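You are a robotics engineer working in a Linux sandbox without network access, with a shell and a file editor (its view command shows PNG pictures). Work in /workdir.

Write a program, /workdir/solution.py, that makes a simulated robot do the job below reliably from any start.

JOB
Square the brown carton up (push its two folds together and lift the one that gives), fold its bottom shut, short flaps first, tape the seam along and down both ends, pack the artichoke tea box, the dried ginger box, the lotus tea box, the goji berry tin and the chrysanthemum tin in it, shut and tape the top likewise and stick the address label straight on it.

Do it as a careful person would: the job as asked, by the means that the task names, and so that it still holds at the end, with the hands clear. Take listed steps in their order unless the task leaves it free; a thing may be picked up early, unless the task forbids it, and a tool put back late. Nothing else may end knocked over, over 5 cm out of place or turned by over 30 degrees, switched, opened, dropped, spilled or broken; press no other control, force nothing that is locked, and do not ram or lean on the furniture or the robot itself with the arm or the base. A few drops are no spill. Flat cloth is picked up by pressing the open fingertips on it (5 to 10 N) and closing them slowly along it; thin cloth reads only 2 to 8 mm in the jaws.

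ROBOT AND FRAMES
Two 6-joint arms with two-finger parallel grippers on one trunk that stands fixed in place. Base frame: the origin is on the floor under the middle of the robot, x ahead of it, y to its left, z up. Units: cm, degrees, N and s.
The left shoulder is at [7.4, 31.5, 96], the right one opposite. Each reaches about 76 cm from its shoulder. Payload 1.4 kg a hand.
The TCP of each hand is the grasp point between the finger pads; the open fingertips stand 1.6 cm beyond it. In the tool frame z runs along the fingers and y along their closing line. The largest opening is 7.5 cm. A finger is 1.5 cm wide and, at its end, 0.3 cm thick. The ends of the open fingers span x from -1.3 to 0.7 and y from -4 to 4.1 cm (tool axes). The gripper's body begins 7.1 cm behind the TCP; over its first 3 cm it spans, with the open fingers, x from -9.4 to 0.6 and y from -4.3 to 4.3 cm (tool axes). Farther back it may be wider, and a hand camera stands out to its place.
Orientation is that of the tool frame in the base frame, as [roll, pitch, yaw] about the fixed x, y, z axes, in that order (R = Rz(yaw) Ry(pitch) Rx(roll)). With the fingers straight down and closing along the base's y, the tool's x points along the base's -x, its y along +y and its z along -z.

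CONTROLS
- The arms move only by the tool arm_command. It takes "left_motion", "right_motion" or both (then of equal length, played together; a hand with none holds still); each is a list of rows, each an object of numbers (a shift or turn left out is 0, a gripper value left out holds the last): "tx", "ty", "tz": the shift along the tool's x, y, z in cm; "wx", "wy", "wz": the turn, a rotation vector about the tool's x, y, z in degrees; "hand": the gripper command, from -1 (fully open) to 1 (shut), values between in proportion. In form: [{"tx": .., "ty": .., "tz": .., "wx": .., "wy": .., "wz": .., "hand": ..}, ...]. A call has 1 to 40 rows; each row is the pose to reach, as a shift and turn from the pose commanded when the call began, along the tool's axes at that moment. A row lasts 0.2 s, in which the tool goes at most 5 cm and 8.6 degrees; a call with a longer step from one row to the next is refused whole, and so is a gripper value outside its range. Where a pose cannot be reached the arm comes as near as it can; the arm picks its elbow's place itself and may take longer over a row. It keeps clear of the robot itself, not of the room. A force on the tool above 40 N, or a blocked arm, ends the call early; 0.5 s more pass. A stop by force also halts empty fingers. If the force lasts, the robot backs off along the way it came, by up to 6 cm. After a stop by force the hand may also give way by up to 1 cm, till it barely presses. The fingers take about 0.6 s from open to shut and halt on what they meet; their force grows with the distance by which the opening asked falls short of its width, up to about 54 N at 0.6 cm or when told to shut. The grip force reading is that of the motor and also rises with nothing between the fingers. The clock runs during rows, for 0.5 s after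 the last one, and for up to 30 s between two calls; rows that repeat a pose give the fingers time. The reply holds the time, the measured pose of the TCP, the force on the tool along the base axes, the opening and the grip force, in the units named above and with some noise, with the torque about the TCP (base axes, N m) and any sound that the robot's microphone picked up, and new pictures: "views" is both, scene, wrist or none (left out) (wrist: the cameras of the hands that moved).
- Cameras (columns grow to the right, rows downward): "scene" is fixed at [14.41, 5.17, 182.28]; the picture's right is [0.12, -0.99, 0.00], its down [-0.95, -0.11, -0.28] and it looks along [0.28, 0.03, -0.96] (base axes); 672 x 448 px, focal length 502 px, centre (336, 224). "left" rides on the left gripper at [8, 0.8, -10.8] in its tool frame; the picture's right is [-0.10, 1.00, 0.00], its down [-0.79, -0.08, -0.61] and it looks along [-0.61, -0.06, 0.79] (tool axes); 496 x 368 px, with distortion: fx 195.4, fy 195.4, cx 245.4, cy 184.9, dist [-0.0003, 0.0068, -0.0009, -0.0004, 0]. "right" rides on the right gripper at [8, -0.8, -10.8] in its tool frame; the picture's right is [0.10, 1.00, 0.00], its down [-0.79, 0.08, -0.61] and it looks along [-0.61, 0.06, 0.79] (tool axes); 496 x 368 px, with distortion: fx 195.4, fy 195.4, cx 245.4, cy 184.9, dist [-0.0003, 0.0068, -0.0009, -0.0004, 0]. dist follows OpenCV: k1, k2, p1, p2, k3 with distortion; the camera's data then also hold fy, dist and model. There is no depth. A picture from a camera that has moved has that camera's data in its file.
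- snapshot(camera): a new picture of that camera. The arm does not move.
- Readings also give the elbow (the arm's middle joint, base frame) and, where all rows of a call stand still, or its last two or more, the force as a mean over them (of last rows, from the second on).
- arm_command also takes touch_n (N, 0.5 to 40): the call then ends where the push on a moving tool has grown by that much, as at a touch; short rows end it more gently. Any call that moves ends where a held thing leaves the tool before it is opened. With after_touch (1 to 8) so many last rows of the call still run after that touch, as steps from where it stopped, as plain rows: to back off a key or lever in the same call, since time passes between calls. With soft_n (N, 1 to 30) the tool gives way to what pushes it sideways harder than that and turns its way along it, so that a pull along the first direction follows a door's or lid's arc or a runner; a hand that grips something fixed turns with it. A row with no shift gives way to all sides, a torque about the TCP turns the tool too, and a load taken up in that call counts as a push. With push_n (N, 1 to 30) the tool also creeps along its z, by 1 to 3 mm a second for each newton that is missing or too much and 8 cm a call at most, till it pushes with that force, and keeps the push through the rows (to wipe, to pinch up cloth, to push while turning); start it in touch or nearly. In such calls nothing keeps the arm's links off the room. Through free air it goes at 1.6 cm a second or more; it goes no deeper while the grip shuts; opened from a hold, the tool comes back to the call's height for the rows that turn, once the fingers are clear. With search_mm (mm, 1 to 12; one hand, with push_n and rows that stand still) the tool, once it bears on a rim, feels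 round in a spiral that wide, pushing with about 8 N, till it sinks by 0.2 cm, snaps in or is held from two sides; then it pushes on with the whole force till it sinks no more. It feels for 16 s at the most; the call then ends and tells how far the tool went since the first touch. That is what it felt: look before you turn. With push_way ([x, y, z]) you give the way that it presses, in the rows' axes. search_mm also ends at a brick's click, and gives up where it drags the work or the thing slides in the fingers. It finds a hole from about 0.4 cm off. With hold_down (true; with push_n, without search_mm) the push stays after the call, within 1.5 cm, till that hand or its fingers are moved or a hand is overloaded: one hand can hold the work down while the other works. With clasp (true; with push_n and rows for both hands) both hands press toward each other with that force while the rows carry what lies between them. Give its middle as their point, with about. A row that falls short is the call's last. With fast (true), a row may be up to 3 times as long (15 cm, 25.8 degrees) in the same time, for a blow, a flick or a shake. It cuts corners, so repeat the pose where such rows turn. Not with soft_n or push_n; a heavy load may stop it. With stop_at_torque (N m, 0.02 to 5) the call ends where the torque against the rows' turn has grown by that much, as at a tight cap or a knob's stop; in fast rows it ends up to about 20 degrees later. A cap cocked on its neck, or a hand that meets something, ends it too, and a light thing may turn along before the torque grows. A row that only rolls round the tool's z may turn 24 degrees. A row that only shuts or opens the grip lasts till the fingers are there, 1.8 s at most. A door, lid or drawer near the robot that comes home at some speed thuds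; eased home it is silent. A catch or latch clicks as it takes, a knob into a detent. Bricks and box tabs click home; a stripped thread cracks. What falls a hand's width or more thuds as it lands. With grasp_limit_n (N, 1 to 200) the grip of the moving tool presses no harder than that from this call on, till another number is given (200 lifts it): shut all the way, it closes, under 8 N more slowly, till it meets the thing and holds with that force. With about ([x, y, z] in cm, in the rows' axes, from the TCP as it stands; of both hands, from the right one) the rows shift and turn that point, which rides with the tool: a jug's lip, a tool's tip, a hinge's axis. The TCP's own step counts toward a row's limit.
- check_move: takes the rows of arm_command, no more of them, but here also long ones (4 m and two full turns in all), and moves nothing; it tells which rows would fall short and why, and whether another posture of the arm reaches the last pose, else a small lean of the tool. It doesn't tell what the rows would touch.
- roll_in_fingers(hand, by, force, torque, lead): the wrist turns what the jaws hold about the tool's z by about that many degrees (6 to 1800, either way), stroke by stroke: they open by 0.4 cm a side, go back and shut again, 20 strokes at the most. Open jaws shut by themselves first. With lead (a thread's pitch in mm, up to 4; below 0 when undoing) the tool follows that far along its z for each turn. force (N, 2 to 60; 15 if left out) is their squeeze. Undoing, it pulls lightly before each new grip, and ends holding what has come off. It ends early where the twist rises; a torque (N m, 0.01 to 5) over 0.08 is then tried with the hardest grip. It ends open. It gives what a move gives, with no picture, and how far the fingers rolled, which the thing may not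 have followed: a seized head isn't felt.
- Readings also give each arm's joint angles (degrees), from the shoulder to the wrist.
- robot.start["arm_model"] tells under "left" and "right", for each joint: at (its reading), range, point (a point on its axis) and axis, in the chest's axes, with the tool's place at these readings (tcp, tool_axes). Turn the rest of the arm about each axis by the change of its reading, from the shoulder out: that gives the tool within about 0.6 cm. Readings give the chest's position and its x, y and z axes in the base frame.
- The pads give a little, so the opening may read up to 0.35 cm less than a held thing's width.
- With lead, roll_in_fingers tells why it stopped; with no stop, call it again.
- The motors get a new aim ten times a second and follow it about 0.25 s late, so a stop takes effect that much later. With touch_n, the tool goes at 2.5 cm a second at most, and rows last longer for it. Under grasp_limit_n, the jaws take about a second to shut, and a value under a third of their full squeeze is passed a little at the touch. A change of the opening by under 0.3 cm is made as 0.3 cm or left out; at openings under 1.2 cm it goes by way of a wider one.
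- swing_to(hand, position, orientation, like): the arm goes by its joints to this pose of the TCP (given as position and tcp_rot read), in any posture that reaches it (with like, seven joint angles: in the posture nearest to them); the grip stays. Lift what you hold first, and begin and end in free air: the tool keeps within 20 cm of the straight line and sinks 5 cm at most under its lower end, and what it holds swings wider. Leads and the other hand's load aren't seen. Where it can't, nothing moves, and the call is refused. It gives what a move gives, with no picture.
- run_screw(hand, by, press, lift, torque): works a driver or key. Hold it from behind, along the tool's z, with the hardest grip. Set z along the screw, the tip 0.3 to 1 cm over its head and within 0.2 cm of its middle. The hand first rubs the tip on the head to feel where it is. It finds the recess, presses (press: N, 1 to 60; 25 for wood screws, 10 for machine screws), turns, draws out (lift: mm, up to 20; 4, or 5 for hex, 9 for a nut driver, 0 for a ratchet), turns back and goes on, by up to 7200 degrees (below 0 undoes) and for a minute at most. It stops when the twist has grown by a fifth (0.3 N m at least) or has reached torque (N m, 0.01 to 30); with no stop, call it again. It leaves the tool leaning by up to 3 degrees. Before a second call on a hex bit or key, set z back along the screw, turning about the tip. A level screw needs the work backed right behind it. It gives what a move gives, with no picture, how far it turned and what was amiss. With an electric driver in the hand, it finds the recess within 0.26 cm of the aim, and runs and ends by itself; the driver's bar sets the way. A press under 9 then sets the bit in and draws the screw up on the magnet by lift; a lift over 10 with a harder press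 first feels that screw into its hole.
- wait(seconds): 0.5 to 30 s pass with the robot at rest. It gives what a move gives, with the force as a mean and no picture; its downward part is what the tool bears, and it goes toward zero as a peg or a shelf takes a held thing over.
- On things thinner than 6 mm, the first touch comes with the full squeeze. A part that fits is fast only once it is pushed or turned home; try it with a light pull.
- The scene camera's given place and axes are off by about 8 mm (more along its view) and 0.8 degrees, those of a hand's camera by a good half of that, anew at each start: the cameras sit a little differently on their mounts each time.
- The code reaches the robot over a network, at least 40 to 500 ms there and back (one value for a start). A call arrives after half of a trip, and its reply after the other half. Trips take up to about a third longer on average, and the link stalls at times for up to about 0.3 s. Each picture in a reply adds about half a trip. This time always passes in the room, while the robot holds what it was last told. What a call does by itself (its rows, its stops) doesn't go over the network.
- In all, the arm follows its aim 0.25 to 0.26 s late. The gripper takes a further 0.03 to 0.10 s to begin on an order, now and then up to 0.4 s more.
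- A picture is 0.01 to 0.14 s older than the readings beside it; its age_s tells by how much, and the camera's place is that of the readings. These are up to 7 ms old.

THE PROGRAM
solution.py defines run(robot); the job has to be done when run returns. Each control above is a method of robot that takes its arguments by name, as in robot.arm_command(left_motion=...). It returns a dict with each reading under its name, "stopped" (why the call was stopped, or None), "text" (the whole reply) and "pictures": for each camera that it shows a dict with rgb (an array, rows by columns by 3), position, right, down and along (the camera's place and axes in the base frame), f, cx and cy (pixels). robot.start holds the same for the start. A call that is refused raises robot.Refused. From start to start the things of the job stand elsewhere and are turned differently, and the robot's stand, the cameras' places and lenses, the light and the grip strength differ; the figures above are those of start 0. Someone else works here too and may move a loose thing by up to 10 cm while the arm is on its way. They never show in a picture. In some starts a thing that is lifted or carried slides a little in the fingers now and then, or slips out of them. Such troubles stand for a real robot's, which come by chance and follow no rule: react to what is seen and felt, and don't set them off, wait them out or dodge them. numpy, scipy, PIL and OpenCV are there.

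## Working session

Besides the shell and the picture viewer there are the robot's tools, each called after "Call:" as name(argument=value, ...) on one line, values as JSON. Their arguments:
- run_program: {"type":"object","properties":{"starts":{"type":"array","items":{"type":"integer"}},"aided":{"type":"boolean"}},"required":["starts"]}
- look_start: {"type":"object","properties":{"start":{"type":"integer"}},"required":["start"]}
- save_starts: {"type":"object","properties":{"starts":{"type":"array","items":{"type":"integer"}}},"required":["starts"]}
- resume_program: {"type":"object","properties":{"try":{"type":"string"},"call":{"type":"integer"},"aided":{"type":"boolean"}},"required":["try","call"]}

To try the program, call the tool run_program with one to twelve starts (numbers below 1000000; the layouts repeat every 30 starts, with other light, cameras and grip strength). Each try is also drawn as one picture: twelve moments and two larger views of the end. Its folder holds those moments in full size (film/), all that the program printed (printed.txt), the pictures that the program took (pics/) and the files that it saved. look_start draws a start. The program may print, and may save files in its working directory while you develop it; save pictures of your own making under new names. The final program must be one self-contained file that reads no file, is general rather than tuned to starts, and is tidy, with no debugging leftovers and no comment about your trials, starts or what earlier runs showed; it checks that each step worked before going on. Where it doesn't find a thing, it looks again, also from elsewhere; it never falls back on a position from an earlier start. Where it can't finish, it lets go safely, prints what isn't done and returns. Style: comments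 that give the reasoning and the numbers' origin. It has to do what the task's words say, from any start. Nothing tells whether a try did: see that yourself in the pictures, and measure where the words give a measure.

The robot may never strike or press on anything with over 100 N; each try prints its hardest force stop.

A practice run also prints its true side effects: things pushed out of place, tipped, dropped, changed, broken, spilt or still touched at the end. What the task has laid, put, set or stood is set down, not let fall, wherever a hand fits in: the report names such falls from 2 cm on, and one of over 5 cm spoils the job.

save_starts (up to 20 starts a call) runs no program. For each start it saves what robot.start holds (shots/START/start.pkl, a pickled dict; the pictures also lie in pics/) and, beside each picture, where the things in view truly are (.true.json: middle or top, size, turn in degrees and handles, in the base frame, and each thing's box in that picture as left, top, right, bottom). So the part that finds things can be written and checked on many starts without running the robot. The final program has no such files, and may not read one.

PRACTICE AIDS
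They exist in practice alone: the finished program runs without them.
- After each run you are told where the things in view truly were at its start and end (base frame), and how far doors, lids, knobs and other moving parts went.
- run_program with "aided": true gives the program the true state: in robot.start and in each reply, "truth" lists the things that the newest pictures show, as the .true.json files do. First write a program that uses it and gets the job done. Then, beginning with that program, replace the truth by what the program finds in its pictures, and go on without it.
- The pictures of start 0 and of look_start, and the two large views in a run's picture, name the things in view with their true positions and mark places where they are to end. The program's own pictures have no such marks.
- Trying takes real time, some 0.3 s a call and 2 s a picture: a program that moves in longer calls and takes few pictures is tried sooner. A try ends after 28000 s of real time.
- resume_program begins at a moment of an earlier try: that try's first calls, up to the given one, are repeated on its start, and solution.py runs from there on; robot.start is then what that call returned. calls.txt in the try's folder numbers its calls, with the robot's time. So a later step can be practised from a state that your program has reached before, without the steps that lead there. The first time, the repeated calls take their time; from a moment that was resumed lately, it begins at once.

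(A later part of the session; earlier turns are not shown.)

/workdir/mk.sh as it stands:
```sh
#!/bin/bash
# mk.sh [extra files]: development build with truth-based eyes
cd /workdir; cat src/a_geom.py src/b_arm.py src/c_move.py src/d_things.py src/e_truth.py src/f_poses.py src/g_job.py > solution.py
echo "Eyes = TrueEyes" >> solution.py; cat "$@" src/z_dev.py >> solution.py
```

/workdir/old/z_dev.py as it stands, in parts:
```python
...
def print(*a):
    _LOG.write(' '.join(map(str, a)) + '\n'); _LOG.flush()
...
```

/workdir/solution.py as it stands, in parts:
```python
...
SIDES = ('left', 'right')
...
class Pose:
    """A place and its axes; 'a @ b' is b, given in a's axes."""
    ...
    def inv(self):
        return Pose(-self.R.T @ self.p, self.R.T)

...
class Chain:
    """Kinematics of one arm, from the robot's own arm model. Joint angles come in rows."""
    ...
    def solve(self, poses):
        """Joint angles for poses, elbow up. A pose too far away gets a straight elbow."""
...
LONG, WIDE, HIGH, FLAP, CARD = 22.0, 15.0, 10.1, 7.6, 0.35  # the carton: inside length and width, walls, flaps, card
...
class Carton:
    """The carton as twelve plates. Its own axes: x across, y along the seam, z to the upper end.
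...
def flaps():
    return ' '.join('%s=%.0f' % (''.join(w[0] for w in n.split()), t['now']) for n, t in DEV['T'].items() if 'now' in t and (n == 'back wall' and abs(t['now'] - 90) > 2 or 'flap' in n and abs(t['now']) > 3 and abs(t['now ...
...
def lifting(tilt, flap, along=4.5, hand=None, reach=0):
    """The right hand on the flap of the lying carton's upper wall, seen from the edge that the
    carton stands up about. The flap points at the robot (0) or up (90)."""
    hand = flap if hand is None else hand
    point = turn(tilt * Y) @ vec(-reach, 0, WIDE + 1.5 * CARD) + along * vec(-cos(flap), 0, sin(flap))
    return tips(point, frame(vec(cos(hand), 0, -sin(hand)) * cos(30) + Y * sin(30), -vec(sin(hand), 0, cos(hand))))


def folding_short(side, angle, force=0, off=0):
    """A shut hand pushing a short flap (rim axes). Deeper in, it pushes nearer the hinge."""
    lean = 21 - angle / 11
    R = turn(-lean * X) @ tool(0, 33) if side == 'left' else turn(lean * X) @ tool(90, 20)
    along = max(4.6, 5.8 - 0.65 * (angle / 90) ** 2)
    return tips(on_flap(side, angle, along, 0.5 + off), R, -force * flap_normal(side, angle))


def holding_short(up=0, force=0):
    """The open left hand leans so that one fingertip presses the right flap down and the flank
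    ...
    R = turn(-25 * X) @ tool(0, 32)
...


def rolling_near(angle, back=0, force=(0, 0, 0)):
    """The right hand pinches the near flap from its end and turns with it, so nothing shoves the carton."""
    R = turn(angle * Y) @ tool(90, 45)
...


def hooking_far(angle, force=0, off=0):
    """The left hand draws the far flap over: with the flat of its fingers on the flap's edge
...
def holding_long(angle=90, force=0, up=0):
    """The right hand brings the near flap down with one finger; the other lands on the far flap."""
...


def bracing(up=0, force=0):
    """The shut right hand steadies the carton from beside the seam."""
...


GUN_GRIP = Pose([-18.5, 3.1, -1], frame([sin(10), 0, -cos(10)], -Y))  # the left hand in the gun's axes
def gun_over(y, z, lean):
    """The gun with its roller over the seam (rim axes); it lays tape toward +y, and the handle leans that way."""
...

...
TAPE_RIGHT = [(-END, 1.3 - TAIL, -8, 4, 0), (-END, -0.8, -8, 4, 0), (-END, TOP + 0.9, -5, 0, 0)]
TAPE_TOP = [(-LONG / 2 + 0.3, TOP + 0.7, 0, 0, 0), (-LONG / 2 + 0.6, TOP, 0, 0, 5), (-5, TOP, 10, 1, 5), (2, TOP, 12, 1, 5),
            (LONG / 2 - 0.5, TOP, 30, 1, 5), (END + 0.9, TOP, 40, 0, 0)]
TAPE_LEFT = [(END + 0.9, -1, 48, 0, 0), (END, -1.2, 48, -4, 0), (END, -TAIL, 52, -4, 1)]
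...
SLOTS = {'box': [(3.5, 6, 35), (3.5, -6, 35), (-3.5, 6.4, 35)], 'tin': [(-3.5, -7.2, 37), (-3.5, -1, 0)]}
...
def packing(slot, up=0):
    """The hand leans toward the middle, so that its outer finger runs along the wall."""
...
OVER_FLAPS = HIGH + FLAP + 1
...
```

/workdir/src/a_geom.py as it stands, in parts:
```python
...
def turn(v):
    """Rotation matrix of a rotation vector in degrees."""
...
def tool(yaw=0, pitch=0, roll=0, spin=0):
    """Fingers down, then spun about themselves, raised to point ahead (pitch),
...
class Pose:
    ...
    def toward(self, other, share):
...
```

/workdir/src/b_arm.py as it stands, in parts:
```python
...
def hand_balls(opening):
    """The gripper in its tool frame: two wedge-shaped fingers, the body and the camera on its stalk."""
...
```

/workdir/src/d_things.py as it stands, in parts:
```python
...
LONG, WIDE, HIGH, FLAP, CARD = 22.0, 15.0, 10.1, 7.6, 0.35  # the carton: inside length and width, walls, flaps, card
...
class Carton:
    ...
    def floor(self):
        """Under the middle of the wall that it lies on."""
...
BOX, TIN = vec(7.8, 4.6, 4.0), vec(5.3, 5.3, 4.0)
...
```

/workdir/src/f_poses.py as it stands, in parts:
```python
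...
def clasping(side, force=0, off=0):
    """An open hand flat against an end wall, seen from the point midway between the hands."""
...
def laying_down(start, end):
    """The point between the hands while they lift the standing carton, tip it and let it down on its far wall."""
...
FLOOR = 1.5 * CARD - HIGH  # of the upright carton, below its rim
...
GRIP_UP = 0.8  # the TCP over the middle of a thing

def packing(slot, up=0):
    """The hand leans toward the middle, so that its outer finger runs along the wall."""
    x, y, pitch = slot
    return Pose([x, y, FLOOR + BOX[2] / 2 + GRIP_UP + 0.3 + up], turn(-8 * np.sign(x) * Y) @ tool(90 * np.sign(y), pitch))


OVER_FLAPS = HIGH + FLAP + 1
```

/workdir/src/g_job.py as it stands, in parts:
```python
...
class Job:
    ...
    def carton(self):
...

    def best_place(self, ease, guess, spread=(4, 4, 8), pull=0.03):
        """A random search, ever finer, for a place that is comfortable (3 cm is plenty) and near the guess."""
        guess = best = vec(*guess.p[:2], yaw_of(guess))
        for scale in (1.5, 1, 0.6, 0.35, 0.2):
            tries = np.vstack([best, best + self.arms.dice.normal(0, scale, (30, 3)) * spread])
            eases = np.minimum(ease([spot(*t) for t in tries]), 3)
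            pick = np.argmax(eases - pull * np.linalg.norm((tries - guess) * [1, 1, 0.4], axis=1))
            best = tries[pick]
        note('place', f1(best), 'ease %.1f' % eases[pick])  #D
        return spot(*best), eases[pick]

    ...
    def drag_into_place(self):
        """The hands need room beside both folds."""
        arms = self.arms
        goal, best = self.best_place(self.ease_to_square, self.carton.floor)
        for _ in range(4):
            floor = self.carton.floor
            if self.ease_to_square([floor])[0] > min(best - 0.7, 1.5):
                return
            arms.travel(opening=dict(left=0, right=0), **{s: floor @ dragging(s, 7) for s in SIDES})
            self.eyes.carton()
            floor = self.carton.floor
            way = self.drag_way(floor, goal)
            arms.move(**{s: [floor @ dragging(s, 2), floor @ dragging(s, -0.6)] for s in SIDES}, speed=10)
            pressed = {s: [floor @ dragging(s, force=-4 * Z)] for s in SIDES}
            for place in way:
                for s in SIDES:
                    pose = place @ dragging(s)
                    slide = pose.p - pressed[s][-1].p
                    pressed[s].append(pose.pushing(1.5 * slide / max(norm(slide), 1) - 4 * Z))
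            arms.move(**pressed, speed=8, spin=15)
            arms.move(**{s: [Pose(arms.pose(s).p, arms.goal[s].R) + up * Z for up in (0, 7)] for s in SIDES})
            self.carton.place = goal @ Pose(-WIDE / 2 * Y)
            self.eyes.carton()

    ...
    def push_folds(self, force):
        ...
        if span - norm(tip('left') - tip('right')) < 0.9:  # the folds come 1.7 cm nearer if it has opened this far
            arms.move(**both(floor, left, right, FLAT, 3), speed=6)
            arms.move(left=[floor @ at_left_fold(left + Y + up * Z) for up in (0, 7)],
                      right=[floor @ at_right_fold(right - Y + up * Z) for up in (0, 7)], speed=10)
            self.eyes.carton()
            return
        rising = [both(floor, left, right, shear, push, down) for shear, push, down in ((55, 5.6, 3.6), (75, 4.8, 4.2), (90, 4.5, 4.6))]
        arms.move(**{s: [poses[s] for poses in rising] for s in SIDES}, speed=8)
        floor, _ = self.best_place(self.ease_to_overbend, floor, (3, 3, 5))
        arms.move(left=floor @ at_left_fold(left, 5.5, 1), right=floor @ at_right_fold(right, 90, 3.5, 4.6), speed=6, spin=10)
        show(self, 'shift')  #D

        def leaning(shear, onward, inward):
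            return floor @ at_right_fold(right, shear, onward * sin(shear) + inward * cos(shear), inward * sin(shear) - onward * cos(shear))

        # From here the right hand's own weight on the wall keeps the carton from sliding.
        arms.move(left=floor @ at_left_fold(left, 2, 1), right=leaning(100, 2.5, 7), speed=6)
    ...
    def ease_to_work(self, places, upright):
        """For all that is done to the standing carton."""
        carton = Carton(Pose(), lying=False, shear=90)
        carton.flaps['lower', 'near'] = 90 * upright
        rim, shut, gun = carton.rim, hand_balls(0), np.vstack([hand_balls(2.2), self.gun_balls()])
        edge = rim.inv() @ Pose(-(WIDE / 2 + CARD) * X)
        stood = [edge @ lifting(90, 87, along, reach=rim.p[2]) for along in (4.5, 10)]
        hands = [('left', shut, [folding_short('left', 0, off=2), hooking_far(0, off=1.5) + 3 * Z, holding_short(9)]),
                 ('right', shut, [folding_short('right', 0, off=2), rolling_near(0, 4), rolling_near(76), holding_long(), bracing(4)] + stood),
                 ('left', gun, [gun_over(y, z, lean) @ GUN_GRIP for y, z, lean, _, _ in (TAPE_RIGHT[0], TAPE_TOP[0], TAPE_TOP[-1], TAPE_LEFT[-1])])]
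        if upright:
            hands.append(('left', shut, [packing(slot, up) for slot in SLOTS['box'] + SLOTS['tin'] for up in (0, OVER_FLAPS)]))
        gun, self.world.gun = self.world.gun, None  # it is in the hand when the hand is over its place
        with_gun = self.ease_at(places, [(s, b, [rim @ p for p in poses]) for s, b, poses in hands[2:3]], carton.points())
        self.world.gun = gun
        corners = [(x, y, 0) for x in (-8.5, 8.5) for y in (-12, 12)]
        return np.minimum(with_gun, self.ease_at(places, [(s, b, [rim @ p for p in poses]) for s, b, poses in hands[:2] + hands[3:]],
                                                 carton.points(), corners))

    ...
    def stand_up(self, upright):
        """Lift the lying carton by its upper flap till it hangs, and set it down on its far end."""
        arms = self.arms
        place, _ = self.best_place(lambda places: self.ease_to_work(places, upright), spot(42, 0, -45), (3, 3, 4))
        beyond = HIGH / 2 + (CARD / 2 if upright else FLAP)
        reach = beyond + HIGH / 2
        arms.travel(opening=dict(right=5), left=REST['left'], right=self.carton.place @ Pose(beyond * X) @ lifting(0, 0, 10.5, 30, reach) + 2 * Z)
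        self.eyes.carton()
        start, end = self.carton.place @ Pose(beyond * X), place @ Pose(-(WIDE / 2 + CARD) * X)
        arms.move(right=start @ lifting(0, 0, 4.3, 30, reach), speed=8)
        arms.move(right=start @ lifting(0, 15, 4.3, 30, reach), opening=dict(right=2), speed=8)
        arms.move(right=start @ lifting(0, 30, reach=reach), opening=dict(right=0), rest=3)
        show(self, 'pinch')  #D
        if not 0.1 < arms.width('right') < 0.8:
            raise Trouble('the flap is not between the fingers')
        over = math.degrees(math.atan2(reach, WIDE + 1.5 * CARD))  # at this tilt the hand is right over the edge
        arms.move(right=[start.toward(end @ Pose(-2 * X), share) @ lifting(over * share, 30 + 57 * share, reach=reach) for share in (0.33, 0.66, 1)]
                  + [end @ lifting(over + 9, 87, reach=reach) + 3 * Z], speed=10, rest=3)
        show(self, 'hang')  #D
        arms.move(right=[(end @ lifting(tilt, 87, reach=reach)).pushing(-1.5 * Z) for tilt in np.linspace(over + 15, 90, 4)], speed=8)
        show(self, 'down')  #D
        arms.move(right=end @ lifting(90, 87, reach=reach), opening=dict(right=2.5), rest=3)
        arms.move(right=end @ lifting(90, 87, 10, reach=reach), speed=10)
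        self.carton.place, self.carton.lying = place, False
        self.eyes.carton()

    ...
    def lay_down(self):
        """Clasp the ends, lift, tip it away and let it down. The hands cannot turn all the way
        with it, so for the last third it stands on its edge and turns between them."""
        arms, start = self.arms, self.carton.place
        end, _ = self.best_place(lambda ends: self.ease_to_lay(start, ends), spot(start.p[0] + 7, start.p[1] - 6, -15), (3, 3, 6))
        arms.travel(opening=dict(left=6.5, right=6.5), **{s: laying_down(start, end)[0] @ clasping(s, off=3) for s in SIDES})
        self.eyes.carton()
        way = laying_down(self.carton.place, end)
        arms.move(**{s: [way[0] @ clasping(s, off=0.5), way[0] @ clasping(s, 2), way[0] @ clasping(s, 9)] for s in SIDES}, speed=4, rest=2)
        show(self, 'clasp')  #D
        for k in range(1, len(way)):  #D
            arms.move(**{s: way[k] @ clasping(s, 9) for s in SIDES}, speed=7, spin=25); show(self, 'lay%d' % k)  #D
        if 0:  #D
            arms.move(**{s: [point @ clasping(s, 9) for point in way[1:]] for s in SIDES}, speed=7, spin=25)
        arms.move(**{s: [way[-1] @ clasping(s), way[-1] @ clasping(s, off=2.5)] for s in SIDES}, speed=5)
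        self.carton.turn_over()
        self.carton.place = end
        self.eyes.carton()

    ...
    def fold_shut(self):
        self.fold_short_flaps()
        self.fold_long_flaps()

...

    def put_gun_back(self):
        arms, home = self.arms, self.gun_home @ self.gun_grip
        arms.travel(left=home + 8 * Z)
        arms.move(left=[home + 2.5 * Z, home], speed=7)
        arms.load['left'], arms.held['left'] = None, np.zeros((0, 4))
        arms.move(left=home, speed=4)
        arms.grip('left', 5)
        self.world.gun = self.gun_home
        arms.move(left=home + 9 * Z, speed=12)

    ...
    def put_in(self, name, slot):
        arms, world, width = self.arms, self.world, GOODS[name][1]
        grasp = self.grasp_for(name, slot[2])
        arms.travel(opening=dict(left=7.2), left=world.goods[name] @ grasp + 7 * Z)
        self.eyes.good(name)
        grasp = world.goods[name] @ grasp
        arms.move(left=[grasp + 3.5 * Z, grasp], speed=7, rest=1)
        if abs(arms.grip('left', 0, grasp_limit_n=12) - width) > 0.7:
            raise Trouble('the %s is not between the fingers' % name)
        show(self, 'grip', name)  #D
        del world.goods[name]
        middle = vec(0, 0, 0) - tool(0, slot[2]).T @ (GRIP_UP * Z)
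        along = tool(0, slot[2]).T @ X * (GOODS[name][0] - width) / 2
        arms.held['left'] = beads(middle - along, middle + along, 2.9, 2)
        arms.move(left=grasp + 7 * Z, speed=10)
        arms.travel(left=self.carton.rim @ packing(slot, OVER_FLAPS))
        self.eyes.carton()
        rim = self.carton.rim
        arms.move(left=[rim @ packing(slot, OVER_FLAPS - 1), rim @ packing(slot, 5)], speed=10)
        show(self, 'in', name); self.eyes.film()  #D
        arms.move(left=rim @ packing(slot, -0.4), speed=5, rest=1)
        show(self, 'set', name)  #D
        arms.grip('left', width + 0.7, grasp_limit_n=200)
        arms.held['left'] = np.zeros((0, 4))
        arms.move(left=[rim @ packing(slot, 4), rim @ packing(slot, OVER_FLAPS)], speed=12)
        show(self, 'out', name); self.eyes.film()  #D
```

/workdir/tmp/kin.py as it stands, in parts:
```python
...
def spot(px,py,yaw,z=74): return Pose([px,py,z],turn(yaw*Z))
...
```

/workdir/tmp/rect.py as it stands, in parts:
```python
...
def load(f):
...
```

```bash
cd /workdir; cat tmp/kin.py | head -30; cat > tmp/w1.py <<'E'
import sys,os,pickle; os.chdir('/workdir/tmp/fk'); sys.path.insert(0,'/workdir')
from solution import *
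st=pickle.load(open('/workdir/shots/29/start.pkl','rb')); K={h:Chain(st,h) for h in SIDES}
def marg(h,P):
    Q=K[h].solve(P); m=np.minimum(Q-K[h].low,K[h].high-Q); return [(int(x.argmin())+1,round(float(x.min()))) for x in m]
def named(upright):
    c=Carton(Pose(),lying=False,shear=90); c.flaps['lower','near']=90*upright; rim=c.rim
    edge = rim.inv() @ Pose(-(WIDE / 2 + CARD) * X)
    L=dict(fs=folding_short('left',0,off=2),hook=hooking_far(0,off=1.5)+3*Z,hook90=hooking_far(90),hs=holding_short(9),hs0=holding_short(0),**{'g%d'%i:gun_over(*t[:3])@GUN_GRIP for i,t in enumerate((TAPE_RIGHT[0], TAPE_TOP[0], TAPE_TOP[-1], TAPE_LEFT[-1]))})
    if upright: L.update({'p%d_%d'%(i,up):packing(s,up) for i,s in enumerate(SLOTS['box']+SLOTS['tin']) for up in (0,OVER_FLAPS)})
    R=dict(fs=folding_short('right',0,off=2),r0=rolling_near(0,4),r76=rolling_near(76),hl=holding_long(),br=bracing(4),br0=bracing(),su=edge@lifting(90,87,4.5,reach=rim.p[2]),su2=edge@lifting(90,87,10,reach=rim.p[2]))
    return rim,L,R
if __name__=='__main__':
  for upright,pl in eval(sys.argv[1]):
    rim,L,R=named(upright); print(upright,pl)
    for h,D in(('left',L),('right',R)):
        print('  ',h,' '.join('%s:j%d=%d'%(k,*m) for k,m in zip(D,marg(h,[spot(*pl)@rim@p for p in D.values()])) if m[1]<22))
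E
python3 tmp/w1.py "[(0,(43,1,-44)),(0,(40,3,-44)),(0,(41,3,-35)),(0,(39,0,-40)),(1,(43,5,-40)),(1,(41,3,-45))]"
```

```text
import pickle,numpy as np,itertools,json,glob,sys
exec(open('/workdir/src/a_geom.py').read()); exec(open('/workdir/src/b_arm.py').read())
np.set_printoptions(suppress=True,precision=1,linewidth=170)
_s=pickle.load(open('/workdir/shots/29/start.pkl','rb')); CH={h:Chain(_s,h) for h in SIDES}
def loadpic(f):
    p=json.load(open(f[:-4]+'.json')); p['bgr']=cv2.imread(f); return p
def proj(p,P):
    P=np.asarray(P,float)-p['position']; d=P@np.array(p['along'])
    return np.stack([P@np.array(p['right'])/d*p['f']+p['cx'],P@np.array(p['down'])/d*p['f']+p['cy']],-1),d
def spot(px,py,yaw,z=74): return Pose([px,py,z],turn(yaw*Z))
def room(dx=0,dy=0,gun=True,goods=True):
    o=dict(feeder=([58,-32.5,77.75],[15,15,7.5]),label=([52,-32,81.5],[8,10,.6]),table=([60,0,72],[60,100,4]),cooler=([80,68,80],[45,34,90]),toy=([80,33,80],[18,20,14]))
    if goods: o.update(goods=([57.8,26.7,76.4],[19.8,17.4,4.8]))
    if gun: o.update(roll=([40.4,25.3,76.9],[10.4,10.4,5.8]),nose=([35.3,17,76.9],[4.4,6.8,5.8]),handle=([37.5,38,76.9],[2.4,13,3]))
    o={k:Block(Pose(vec(*c)+[dx,dy,0]),e) for k,(c,e) in o.items()}
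    R=turn(17*Y); o['board']=Block(Pose(vec(68+dx,-6.7+dy,74)+R@vec(1,0,16),R),(2,43,32)); o['plate']=Block(Pose([4.5,0,87]),(24,84,5)); o['mast']=Block(Pose([0,0,120]),(8,8,70))
    return o
HAND=Pose([-18.5,3.1,-1],frame([sin(10),0,-cos(10)],-Y))
GUN=np.vstack([beads((0,0,-1.6),(0,0,1.6),1.25,2),beads((-3,1,-1.2),(-3,1,1.2),1.7,2),beads((-17,3.1,0),(-28.5,3.1,0),1.6,5),[[-10.4+2.4*cos(a),6+2.4*sin(a),0,3] for a in range(0,360,60)]])
def held(HAND): return np.c_[HAND.inv()@GUN[:,:3],GUN[:,3]]
def gun_pose(S,P,lean,HAND=HAND):
    uu=-Z*cos(lean)-Y*sin(lean); return S@Pose(P,np.column_stack([uu,np.cross(-X,uu),-X]))@HAND
def ev(h,poses,obst,w=0,extra=None,skip=0):
    Q=CH[h].solve(poses); hb=hand_balls(w); hb=hb[hb[:,2]<1.6-skip]
    if extra is not None: hb=np.vstack([hb,extra])
    B=CH[h].body(Q,hb); m=CH[h].margin(Q); j=np.unravel_index(np.minimum(Q-CH[h].low,CH[h].high-Q).argmin(),Q.shape)
    g=min([(round(o.gap(B[:,4:]).min(),1),k) for k,o in obst.items()]+[(99,'')])
    if g[1]: g=(g[0],g[1]+'%d'%np.argmin([obst[g[1]].gap(B[:,i:i+1]).min() if i>3 else 99 for i in range(B.shape[1])]))
    return m.min(),'j%d@%d'%(j[1]+1,j[0]),g,B,Q
WORK={(0,0):(42,0),(-10,0):(40,0),(-10,10):(40,8),(-5,-5):(40.5,-4),(5,0):(46.5,0),(0,10):(42,8)}
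0 (43, 1, -44)
   left fs:j4=21 hook:j3=-10
   right r76:j5=15 br:j4=10 br0:j4=19
0 (40, 3, -44)
   left 
   right r76:j5=19 br:j4=21
0 (41, 3, -35)
   left hook:j3=18
   right r76:j5=10 br:j4=-4 br0:j4=6 su2:j4=21
0 (39, 0, -40)
   left hook:j3=15
   right r76:j5=11 br:j4=9 br0:j4=18
1 (43, 5, -40)
   left p0_18:j4=15 p1_0:j6=21 p1_18:j4=4 p2_18:j4=0 p3_18:j4=-10 p4_18:j4=-6
   right r76:j5=16
1 (41, 3, -45)
   left p0_18:j4=17 p1_0:j6=19 p1_18:j4=4 p2_18:j4=2 p3_0:j6=20 p3_18:j4=-10 p4_18:j4=-5
   right r76:j5=19
```

```bash
cd /workdir; python3 - <<'E'
p='src/g_job.py'; s=open(p).read()
s=s.replace("corners = [(x, y, 0) for x in (-8.5, 8.5) for y in (-12, 12)]","corners = [(-8.5, -4, 0), (0, -12, 0), (8.5, -12, 0)]  # the nearest corner may stand over the table's edge")
s=s.replace("[rim @ packing(slot, OVER_FLAPS - 1), rim @ packing(slot, 5)]","[rim @ packing(slot, up) for up in (OVER_FLAPS - 1, 11, 5)]")
s=s.replace("[rim @ packing(slot, 4), rim @ packing(slot, OVER_FLAPS)]","[rim @ packing(slot, up) for up in (5, 11, OVER_FLAPS)]")
s=s.replace("for up in (0, OVER_FLAPS)]))","for up in (0, 5, OVER_FLAPS)]))")
open(p,'w').write(s)
p='src/f_poses.py'; s=open(p).read()
a=s.index('def packing'); 
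s=s[:a]+'''OVER_FLAPS = HIGH + FLAP + 1


def packing(slot, up=0):
    """The hand comes down in the middle. Below, it leans so that its outer finger runs along the wall."""
    x, y, pitch = slot
    share = np.interp(up, [5, 11], [1, 0])
    lean = share * 8 * np.sign(x) + np.interp(up, [11, OVER_FLAPS], [0, 14])
    return Pose([share * x, y, FLOOR + BOX[2] / 2 + GRIP_UP + 0.3 + up], turn(-lean * Y) @ tool(90 * np.sign(y), pitch))
'''
open(p,'w').write(s)
E
./mk.sh /dev/null; (python3 tmp/fake.py 0:15 > tmp/f1.txt 2>&1 &  python3 tmp/fake.py 15:30 > tmp/f2.txt 2>&1; wait); cat tmp/f1.txt tmp/f2.txt | sed 's/fold_long_f/FL/g; s/put_in/PI/g; s/put_gun_bac/PG/g' | cut -c1-330
```

```text
0 t486 E 3.0 2.8 2.6 0.7 2.3 G 0.9 1.6 0.9 1.3 1.8 FL:arms=2.0 tape:arms=2.4 lay_downT:r.24x84x5=-0.1 lay_down:r.24x84x5=0.2 PI:l.10x10x6=0.4 PI:l.8x5x4=0.4 PIT:l.j4=4.0
1 t487 E 0.0 2.7 3.0 -0.2 2.3 G 0.5 1.5 1.0 1.1 1.9 push_foldsT:r.j3=-10.0 push_folds:l.10x10x6=-0.6 push_folds:l.7x4x6=-0.2 push_folds:r.j3=-5.8 push_folds:r.2x43x32=0.1 push_folds:r.12x12x8=0.3 FL:arms=2.0 tape:arms=2.4 lay_downT:r.24x84x5=-0.2 lay_down:r.24x84x5=-0.2 PI:l.10x10x6=-0.0 PI:l.8x5x4=0.5 PIT:l.j4=3.5
2 t481 E 3.0 2.6 3.0 -0.2 2.3 G 0.1 0.1 2.4 2.8 1.4 FL:arms=2.0 tape:arms=2.3 lay_downT:r.24x84x5=-0.2 lay_down:r.24x84x5=-0.2 PI:l.10x10x6=0.1 PI:l.8x5x4=0.5 PIT:l.carton=0.4
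3 t482 E 3.0 2.6 3.0 -0.2 2.3 G 0.6 1.6 1.0 0.9 1.6 FL:arms=2.0 tape:arms=2.3 lay_downT:r.24x84x5=-0.2 lay_down:r.24x84x5=-0.2 PI:l.10x10x6=0.1 PI:l.8x5x4=0.5 PIT:l.j4=3.8
4 t483 E 1.6 1.3 2.5 -0.2 2.1 G 0.7 1.7 1.0 1.1 1.5 FL:arms=2.0 tape:arms=2.3 lay_downT:r.24x84x5=-0.2 lay_down:r.24x84x5=-0.2 PI:l.10x10x6=0.2 PI:l.8x5x4=0.2 PIT:l.j4=3.8
5 t499 E 1.7 2.9 3.0 -0.2 2.3 G 0.6 1.6 1.0 1.3 2.0 FL:arms=2.0 tape:arms=2.3 lay_downT:r.24x84x5=-0.2 lay_down:r.24x84x5=-0.2 PI:l.10x10x6=0.1 PI:l.8x5x4=0.5 PIT:l.j4=3.6
6 t486 E 1.4 1.3 3.0 -0.2 2.3 G 0.4 1.6 0.9 1.6 1.1 FL:arms=2.0 tape:arms=2.4 lay_downT:r.24x84x5=-0.2 lay_down:r.24x84x5=-0.2 PI:l.10x10x6=-0.1 PI:l.8x5x4=0.2 PIT:l.j4=3.9
7 t485 E -1.0 0.6 2.9 -0.2 2.3 G 0.7 1.6 1.0 1.7 1.1 drag_into_p:l.24x84x5=-0.6 drag_into_p:r.24x84x5=0.2 push_folds:r.11x8x0=-1.3 FL:arms=2.0 tape:arms=2.3 lay_downT:r.24x84x5=-0.2 lay_down:r.24x84x5=-0.2 PI:l.10x10x6=0.2 PI:l.8x5x4=0.5 PIT:l.j4=3.8 PIT:l.carton=0.8
8 t486 E 3.0 3.0 2.6 0.7 2.3 G 0.6 1.6 0.9 1.4 2.0 FL:arms=2.0 tape:arms=2.3 lay_downT:r.24x84x5=-0.0 lay_down:r.24x84x5=0.2 PI:l.10x10x6=0.1 PI:l.8x5x4=0.5 PIT:l.j4=3.8 PIT:l.j3=3.2
9 t486 E 2.9 2.5 2.4 0.4 2.3 G 0.6 1.6 1.0 2.1 1.5 FL:arms=2.0 tape:arms=2.4 lay_downT:r.24x84x5=-0.2 lay_down:r.24x84x5=-0.1 PI:l.10x10x6=0.1 PI:l.8x5x4=0.5
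10 t486 E 3.0 3.0 2.6 0.7 2.3 G 0.6 1.6 0.9 1.4 2.0 FL:arms=2.0 tape:arms=2.3 lay_downT:r.24x84x5=-0.0 lay_down:r.24x84x5=0.2 PI:l.10x10x6=0.1 PI:l.8x5x4=0.4 PIT:l.j4=3.8 PIT:l.j3=3.1
11 t485 E 2.2 3.0 2.6 0.7 2.3 G 0.4 1.6 0.9 2.2 2.0 FL:arms=2.0 tape:arms=2.4 lay_downT:r.24x84x5=-0.0 lay_down:r.24x84x5=0.2 PI:l.10x10x6=-0.1 PI:l.8x5x4=0.2 PIT:l.j4=3.7
12 t486 E 3.0 2.5 2.4 0.5 2.3 G 0.6 1.6 1.0 2.1 1.5 FL:arms=2.0 tape:arms=2.3 lay_downT:r.24x84x5=-0.2 lay_down:r.24x84x5=-0.1 PI:l.10x10x6=0.1 PI:l.8x5x4=0.5
13 t470 E 0.6 0.4 3.0 -0.2 2.3 G 0.7 1.6 1.0 1.6 1.2 drag_into_p:l.24x84x5=-0.9 drag_into_p:r.24x84x5=-0.2 push_folds:l.2x43x32=0.4 stand_upT:r.8x8x70=0.5 FL:arms=2.0 tape:arms=2.4 lay_downT:r.24x84x5=-0.2 lay_down:r.24x84x5=-0.2 PI:l.10x10x6=0.2 PI:l.8x5x4=0.5 PIT:l.j4=4.0
14 t486 E 2.9 2.3 2.6 0.7 2.3 G 0.6 1.6 0.9 1.5 2.0 push_folds:l.j3=3.4 FL:arms=2.0 tape:arms=2.3 lay_downT:r.24x84x5=-0.0 lay_down:r.24x84x5=0.2 PI:l.10x10x6=0.1 PI:l.8x5x4=0.4 PIT:l.j4=3.9 PIT:l.j3=3.2
15 t482 E 2.2 2.4 3.0 -0.2 2.3 G 0.5 1.6 1.0 0.9 1.6 FL:arms=2.0 tape:arms=2.3 tapeT:l.j3=3.9 lay_downT:r.24x84x5=-0.2 lay_down:r.24x84x5=-0.2 PI:l.10x10x6=0.0 PI:l.8x5x4=0.5 PIT:l.j4=3.7
16 t484 E 3.0 3.0 2.6 0.7 2.3 G 0.4 1.6 0.9 2.2 2.0 FL:arms=2.0 tape:arms=2.3 lay_downT:r.24x84x5=-0.0 lay_down:r.24x84x5=0.2 PI:l.10x10x6=-0.0 PI:l.8x5x4=0.2 PIT:l.j4=3.6 PIT:l.j3=3.8
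17 t495 E 0.7 1.3 2.5 -0.3 1.7 G 0.4 1.6 1.0 2.0 2.0 push_folds:l.10x10x6=-0.2 push_folds:l.5x5x4=0.2 push_folds:l.j3=-10.0 push_foldsT:l.j3=-5.1 FL:arms=2.0 tape:arms=2.3 lay_downT:r.24x84x5=-0.3 lay_down:r.24x84x5=-0.3 PI:l.10x10x6=-0.1 PI:l.8x5x4=0.5 PIT:l.j4=3.7
18 t497 E 2.1 2.6 -0.1 2.0 1.5 G 0.6 2.1 1.1 1.1 -0.5 stand_up:r.j3=-10.0 FL:l.j3=-10.0 FL:arms=2.0 tape:arms=2.4 PI:l.10x10x6=0.1 PI:l.8x5x4=0.5 PIT:l.j4=3.8 PIT:l.j3=-3.7 PI:l.j3=-3.7 tapeT:arms=2.5
19 t483 E 2.7 2.7 2.6 0.7 2.3 G 0.9 1.6 1.0 1.5 1.3 FL:arms=2.0 tape:arms=2.3 lay_downT:r.24x84x5=-0.0 lay_down:r.24x84x5=0.2 PI:l.10x10x6=0.4 PI:l.8x5x4=0.4 PIT:l.j4=3.8
20 t483 E 2.2 2.3 3.0 -0.2 2.3 G 0.7 1.6 0.9 0.9 1.6 FL:arms=2.0 tape:arms=2.3 lay_downT:r.24x84x5=-0.2 lay_down:r.24x84x5=-0.2 PI:l.10x10x6=0.2 PI:l.8x5x4=0.4 PIT:l.j4=3.7
21 t476 E 0.2 1.3 3.0 -0.2 2.1 G 0.5 1.6 1.0 1.6 1.1 drag_into_p:r.24x84x5=-0.2 push_folds:r.24x84x5=0.2 FL:arms=2.0 tape:arms=2.4 lay_downT:r.24x84x5=-0.2 lay_down:r.24x84x5=-0.2 PI:l.10x10x6=0.1 PI:l.8x5x4=0.5
22 t495 E 3.0 2.6 3.0 -0.2 2.3 G 0.4 1.6 0.9 1.2 2.0 surveyT:l.j4=2.8 FL:arms=2.0 tape:arms=2.4 lay_downT:r.24x84x5=-0.2 lay_down:r.24x84x5=-0.2 PI:l.10x10x6=-0.1 PI:l.8x5x4=0.2 PIT:l.j4=3.7
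23 t484 E 2.9 2.7 2.9 -0.2 2.1 G 0.4 1.6 0.9 1.3 1.9 FL:arms=2.0 tape:arms=2.3 lay_downT:r.24x84x5=-0.2 lay_down:r.24x84x5=-0.2 PI:l.10x10x6=-0.1 PI:l.8x5x4=0.4 PIT:l.j4=3.7
24 t487 E 3.0 2.5 2.4 0.4 2.3 G 0.9 1.6 0.9 2.3 2.1 FL:arms=2.0 tape:arms=2.4 lay_downT:r.24x84x5=-0.2 lay_down:r.24x84x5=-0.1 PI:l.8x5x4=0.4 PIT:l.j4=3.5
25 t485 E -1.2 1.6 2.4 0.4 2.3 G 0.6 1.6 1.0 2.1 1.5 push_foldsT:r.j3=-10.0 push_folds:l.10x10x6=-0.9 push_folds:l.7x4x6=0.0 push_folds:r.j3=-10.0 push_folds:r.12x12x8=-1.1 FL:arms=2.0 tape:arms=2.3 lay_downT:r.24x84x5=-0.2 lay_down:r.24x84x5=-0.1 PI:l.10x10x6=0.1 PI:l.8x5x4=0.5
26 t485 E 3.0 2.5 2.4 0.5 2.3 G 0.6 1.6 1.0 2.1 1.5 FL:arms=2.0 tape:arms=2.3 lay_downT:r.24x84x5=-0.2 lay_down:r.24x84x5=-0.1 PI:l.10x10x6=0.1 PI:l.8x5x4=0.5
27 t485 E 3.0 2.5 2.4 0.5 2.3 G 0.6 1.6 1.0 2.1 1.5 FL:arms=2.0 tape:arms=2.4 lay_downT:r.24x84x5=-0.2 lay_down:r.24x84x5=-0.1 PI:l.10x10x6=0.1 PI:l.8x5x4=0.5
28 t485 E 3.0 2.5 2.4 0.5 2.3 G 0.6 1.6 1.0 2.1 1.5 FL:arms=2.0 tape:arms=2.4 lay_downT:r.24x84x5=-0.2 lay_down:r.24x84x5=-0.1 PI:l.10x10x6=0.1 PI:l.8x5x4=0.5
29 t485 E 3.0 2.5 2.4 0.4 2.3 G 0.6 1.6 1.0 2.1 1.5 FL:arms=2.0 tape:arms=2.3 lay_downT:r.24x84x5=-0.2 lay_down:r.24x84x5=-0.1 PI:l.10x10x6=0.1 PI:l.8x5x4=0.5
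```

```bash
cd /workdir; python3 - <<'E'
p='src/g_job.py'; s=open(p).read()
s=s.replace("""    def best_place(self, ease, guess, spread=(4, 4, 8), pull=0.03):""","""    def best_place(self, ease, guess, spread=(3, 3, 5), pull=0.03):""")
s=s.replace("""        for scale in (1.5, 1, 0.6, 0.35, 0.2):
            tries = np.vstack([best, best + self.arms.dice.normal(0, scale, (30, 3)) * spread])""","""        for scale, count in ((2, 100), (1, 40), (0.6, 30), (0.35, 30), (0.2, 20)):
            tries = np.vstack([best, best + self.arms.dice.normal(0, scale, (count, 3)) * spread])""")
s=s.replace("self.best_place(self.ease_to_square, self.carton.floor)","self.best_place(self.ease_to_square, self.carton.floor.toward(spot(41, -1, 0), 0.5))")
s=s.replace("self.best_place(self.ease_to_overbend, floor, (3, 3, 5))","self.best_place(self.ease_to_overbend, floor)")
s=s.replace("spot(42, 0, -45), (3, 3, 4))","spot(42, 1, -45), (2, 2, 3))").replace("start.p[1] - 6, -15), (3, 3, 6))","start.p[1] - 6, -15))")
open(p,'w').write(s)
E
./mk.sh /dev/null; (python3 tmp/fake.py 1,7,13,17 -v > tmp/f1.txt 2>&1 &  python3 tmp/fake.py 21,25,18,3 -v > tmp/f2.txt 2>&1; wait); cat tmp/f1.txt tmp/f2.txt | grep -E "^place|^[0-9]+ t" | sed 's/fold_long_f/FL/g; s/put_in/PI/g; s/put_gun_bac/PG/g; s/FL:arms.*//' | cut -c1-230 | tr '\n' ' ' | sed 's/place//g; s/ease//g' | fold -w 4000
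```

```text
 (34.7 1.8 -8.8)  2.1  (45.4 -0.6 -15.6)  2.4  (38.8 4.0 -46.6)  3.0  (45.8 -2.0 -15.0)  -0.2  (41.5 6.4 -40.8)  2.3 1 t486 E 2.1 2.4 3.0 -0.2 2.3 G 0.5 1.5 1.0 1.1 1.9   (32.2 3.8 -8.4)  -0.2  (43.7 -1.7 -1.4)  1.2  (38.8 2.0 -48.7)  2.9  (45.8 -4.0 -15.0)  -0.2  (41.5 2.6 -44.7)  2.3 7 t488 E -0.2 1.2 2.9 -0.2 2.3 G 0.7 1.6 1.0 1.7 1.1 drag_into_p:l.24x84x5=-0.6 drag_into_p:r.24x84x5=-0.5 push_folds:l.10x10x6=-0.7 push_folds:l.5x5x4=0.1 push_folds:r.24x84x5=-0.2 push_folds:r.12x12x8=-0.3 push_folds:r.11x8x0=-0  (31.8 3.5 -4.4)  1.6  (43.8 2.8 0.1)  1.3  (38.8 4.0 -46.6)  3.0  (45.8 -2.0 -15.0)  -0.2  (41.3 5.5 -41.7)  2.4 13 t470 E 1.6 1.3 3.0 -0.2 2.4 G 0.7 1.6 1.0 1.6 1.2 drag_into_p:l.24x84x5=-0.2   (32.8 -2.3 -5.8)  0.7  (41.6 -3.1 9.8)  0.6  (38.3 0.7 -48.4)  2.5  (45.3 -5.3 -15.0)  -0.3  (41.1 -2.0 -47.0)  1.8 17 t491 E 0.7 0.6 2.5 -0.3 1.8 G 0.4 1.6 1.0 2.0 2.0 push_folds:l.10x10x6=-0.2 push_folds:l.5x5x4=0.1   (30.7 0.4 -5.1)  0.2  (43.4 4.2 3.7)  1.2  (38.8 4.0 -46.6)  3.0  (45.8 -2.0 -15.0)  -0.2  (41.5 6.4 -40.8)  2.3 21 t475 E 0.2 1.2 3.0 -0.2 2.3 G 0.5 1.6 1.0 1.6 1.1 drag_into_p:r.24x84x5=-0.6 push_folds:r.24x84x5=0.2   (40.4 -4.4 -11.5)  3.0  (46.0 -8.3 -10.9)  2.5  (41.6 4.3 -45.5)  2.5  (48.6 -1.7 -15.0)  0.8  (41.4 2.8 -44.4)  2.3 25 t487 E 3.0 2.5 2.5 0.8 2.3 G 0.6 1.6 1.0 2.1 1.5   (45.6 -2.4 -12.9)  2.7  (45.7 -8.0 -11.1)  2.5  (44.1 4.9 -46.3)  0.3  (51.5 -2.4 -17.1)  1.8  (45.5 1.7 -40.6)  1.5 18 t498 E 2.7 2.5 0.3 1.8 1.5 G 0.6 2.1 1.1 1.1 -0.5 stand_up:r.j3=-10.0 fold_short_T:l.j3=-10.0 FL:l.j3=-10.0   (37.0 -3.4 -9.7)  3.0  (46.1 -5.2 -8.9)  2.6  (38.8 4.0 -46.6)  3.0  (45.8 -2.0 -15.0)  -0.2  (41.4 2.4 -44.9)  2.3 3 t482 E 3.0 2.6 3.0 -0.2 2.3 G 0.6 1.6 1.0 0.9 1.6  
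```

```bash
cd /workdir; python3 - <<'E'
p='src/g_job.py'; s=open(p).read()
s=s.replace("""        if upright:
            hands.append(('left', shut, [packing(slot, up) for slot in SLOTS['box'] + SLOTS['tin'] for up in (0, 5, OVER_FLAPS)]))
""","""        if upright:
            hands.append(('left', shut, [packing(slot, up) for slot in SLOTS['box'] + SLOTS['tin'] for up in (0, 5, OVER_FLAPS)]))
        else:
            hands += [(s, hand_balls(6.5), [rim.inv() @ laying_down(Pose(), Pose())[0] @ clasping(s, off=2)]) for s in SIDES]
""")
s=s.replace("laying_down(start, end)[0] @ clasping(s, off=3)","laying_down(start, end)[0] @ clasping(s, off=2.5)")
open(p,'w').write(s)
E
./mk.sh /dev/null; python3 tmp/fake.py 7,29 -v | grep -E "^place|^[0-9]+ t" | cut -c1-200; echo "STOP=5" > tmp/x.py; ./mk.sh tmp/x.py
```

```text
place (32.2 3.8 -8.4) ease -0.2
place (43.7 -1.7 -1.4) ease 1.2
place (42.5 3.4 -41.7) ease 1.1
place (48.3 -2.9 -13.5) ease 2.2
place (41.5 2.4 -45.3) ease 2.2
7 t486 E -0.2 1.2 1.1 2.2 2.2 G 0.7 1.6 1.0 1.7 1.1 drag_into_p:l.24x84x5=-0.6 drag_into_p:r.24x84x5=-0.5 push_folds:l.10x10x6=-0.7 push_folds:l.5x5x4=0.1 push_folds:r.24x84x5=-0.2 push_folds:r.12x12x
place (41.0 -3.5 -7.0) ease 3.0
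place (48.5 -6.9 -7.2) ease 2.5
place (42.9 4.2 -42.0) ease 1.3
place (49.9 -1.8 -15.0) ease 2.1
place (41.4 2.8 -44.4) ease 2.3
29 t484 E 3.0 2.5 1.3 2.1 2.3 G 0.6 1.6 1.0 2.1 1.5 stand_up:r.j3=3.4 fold_long_f:l.j3=-10.0 fold_long_f:arms=2.0 tape:arms=2.3 lay_downT:r.carton=1.0 put_in:l.10x10x6=0.1 put_in:l.8x5x4=0.5 put_inT:l
```

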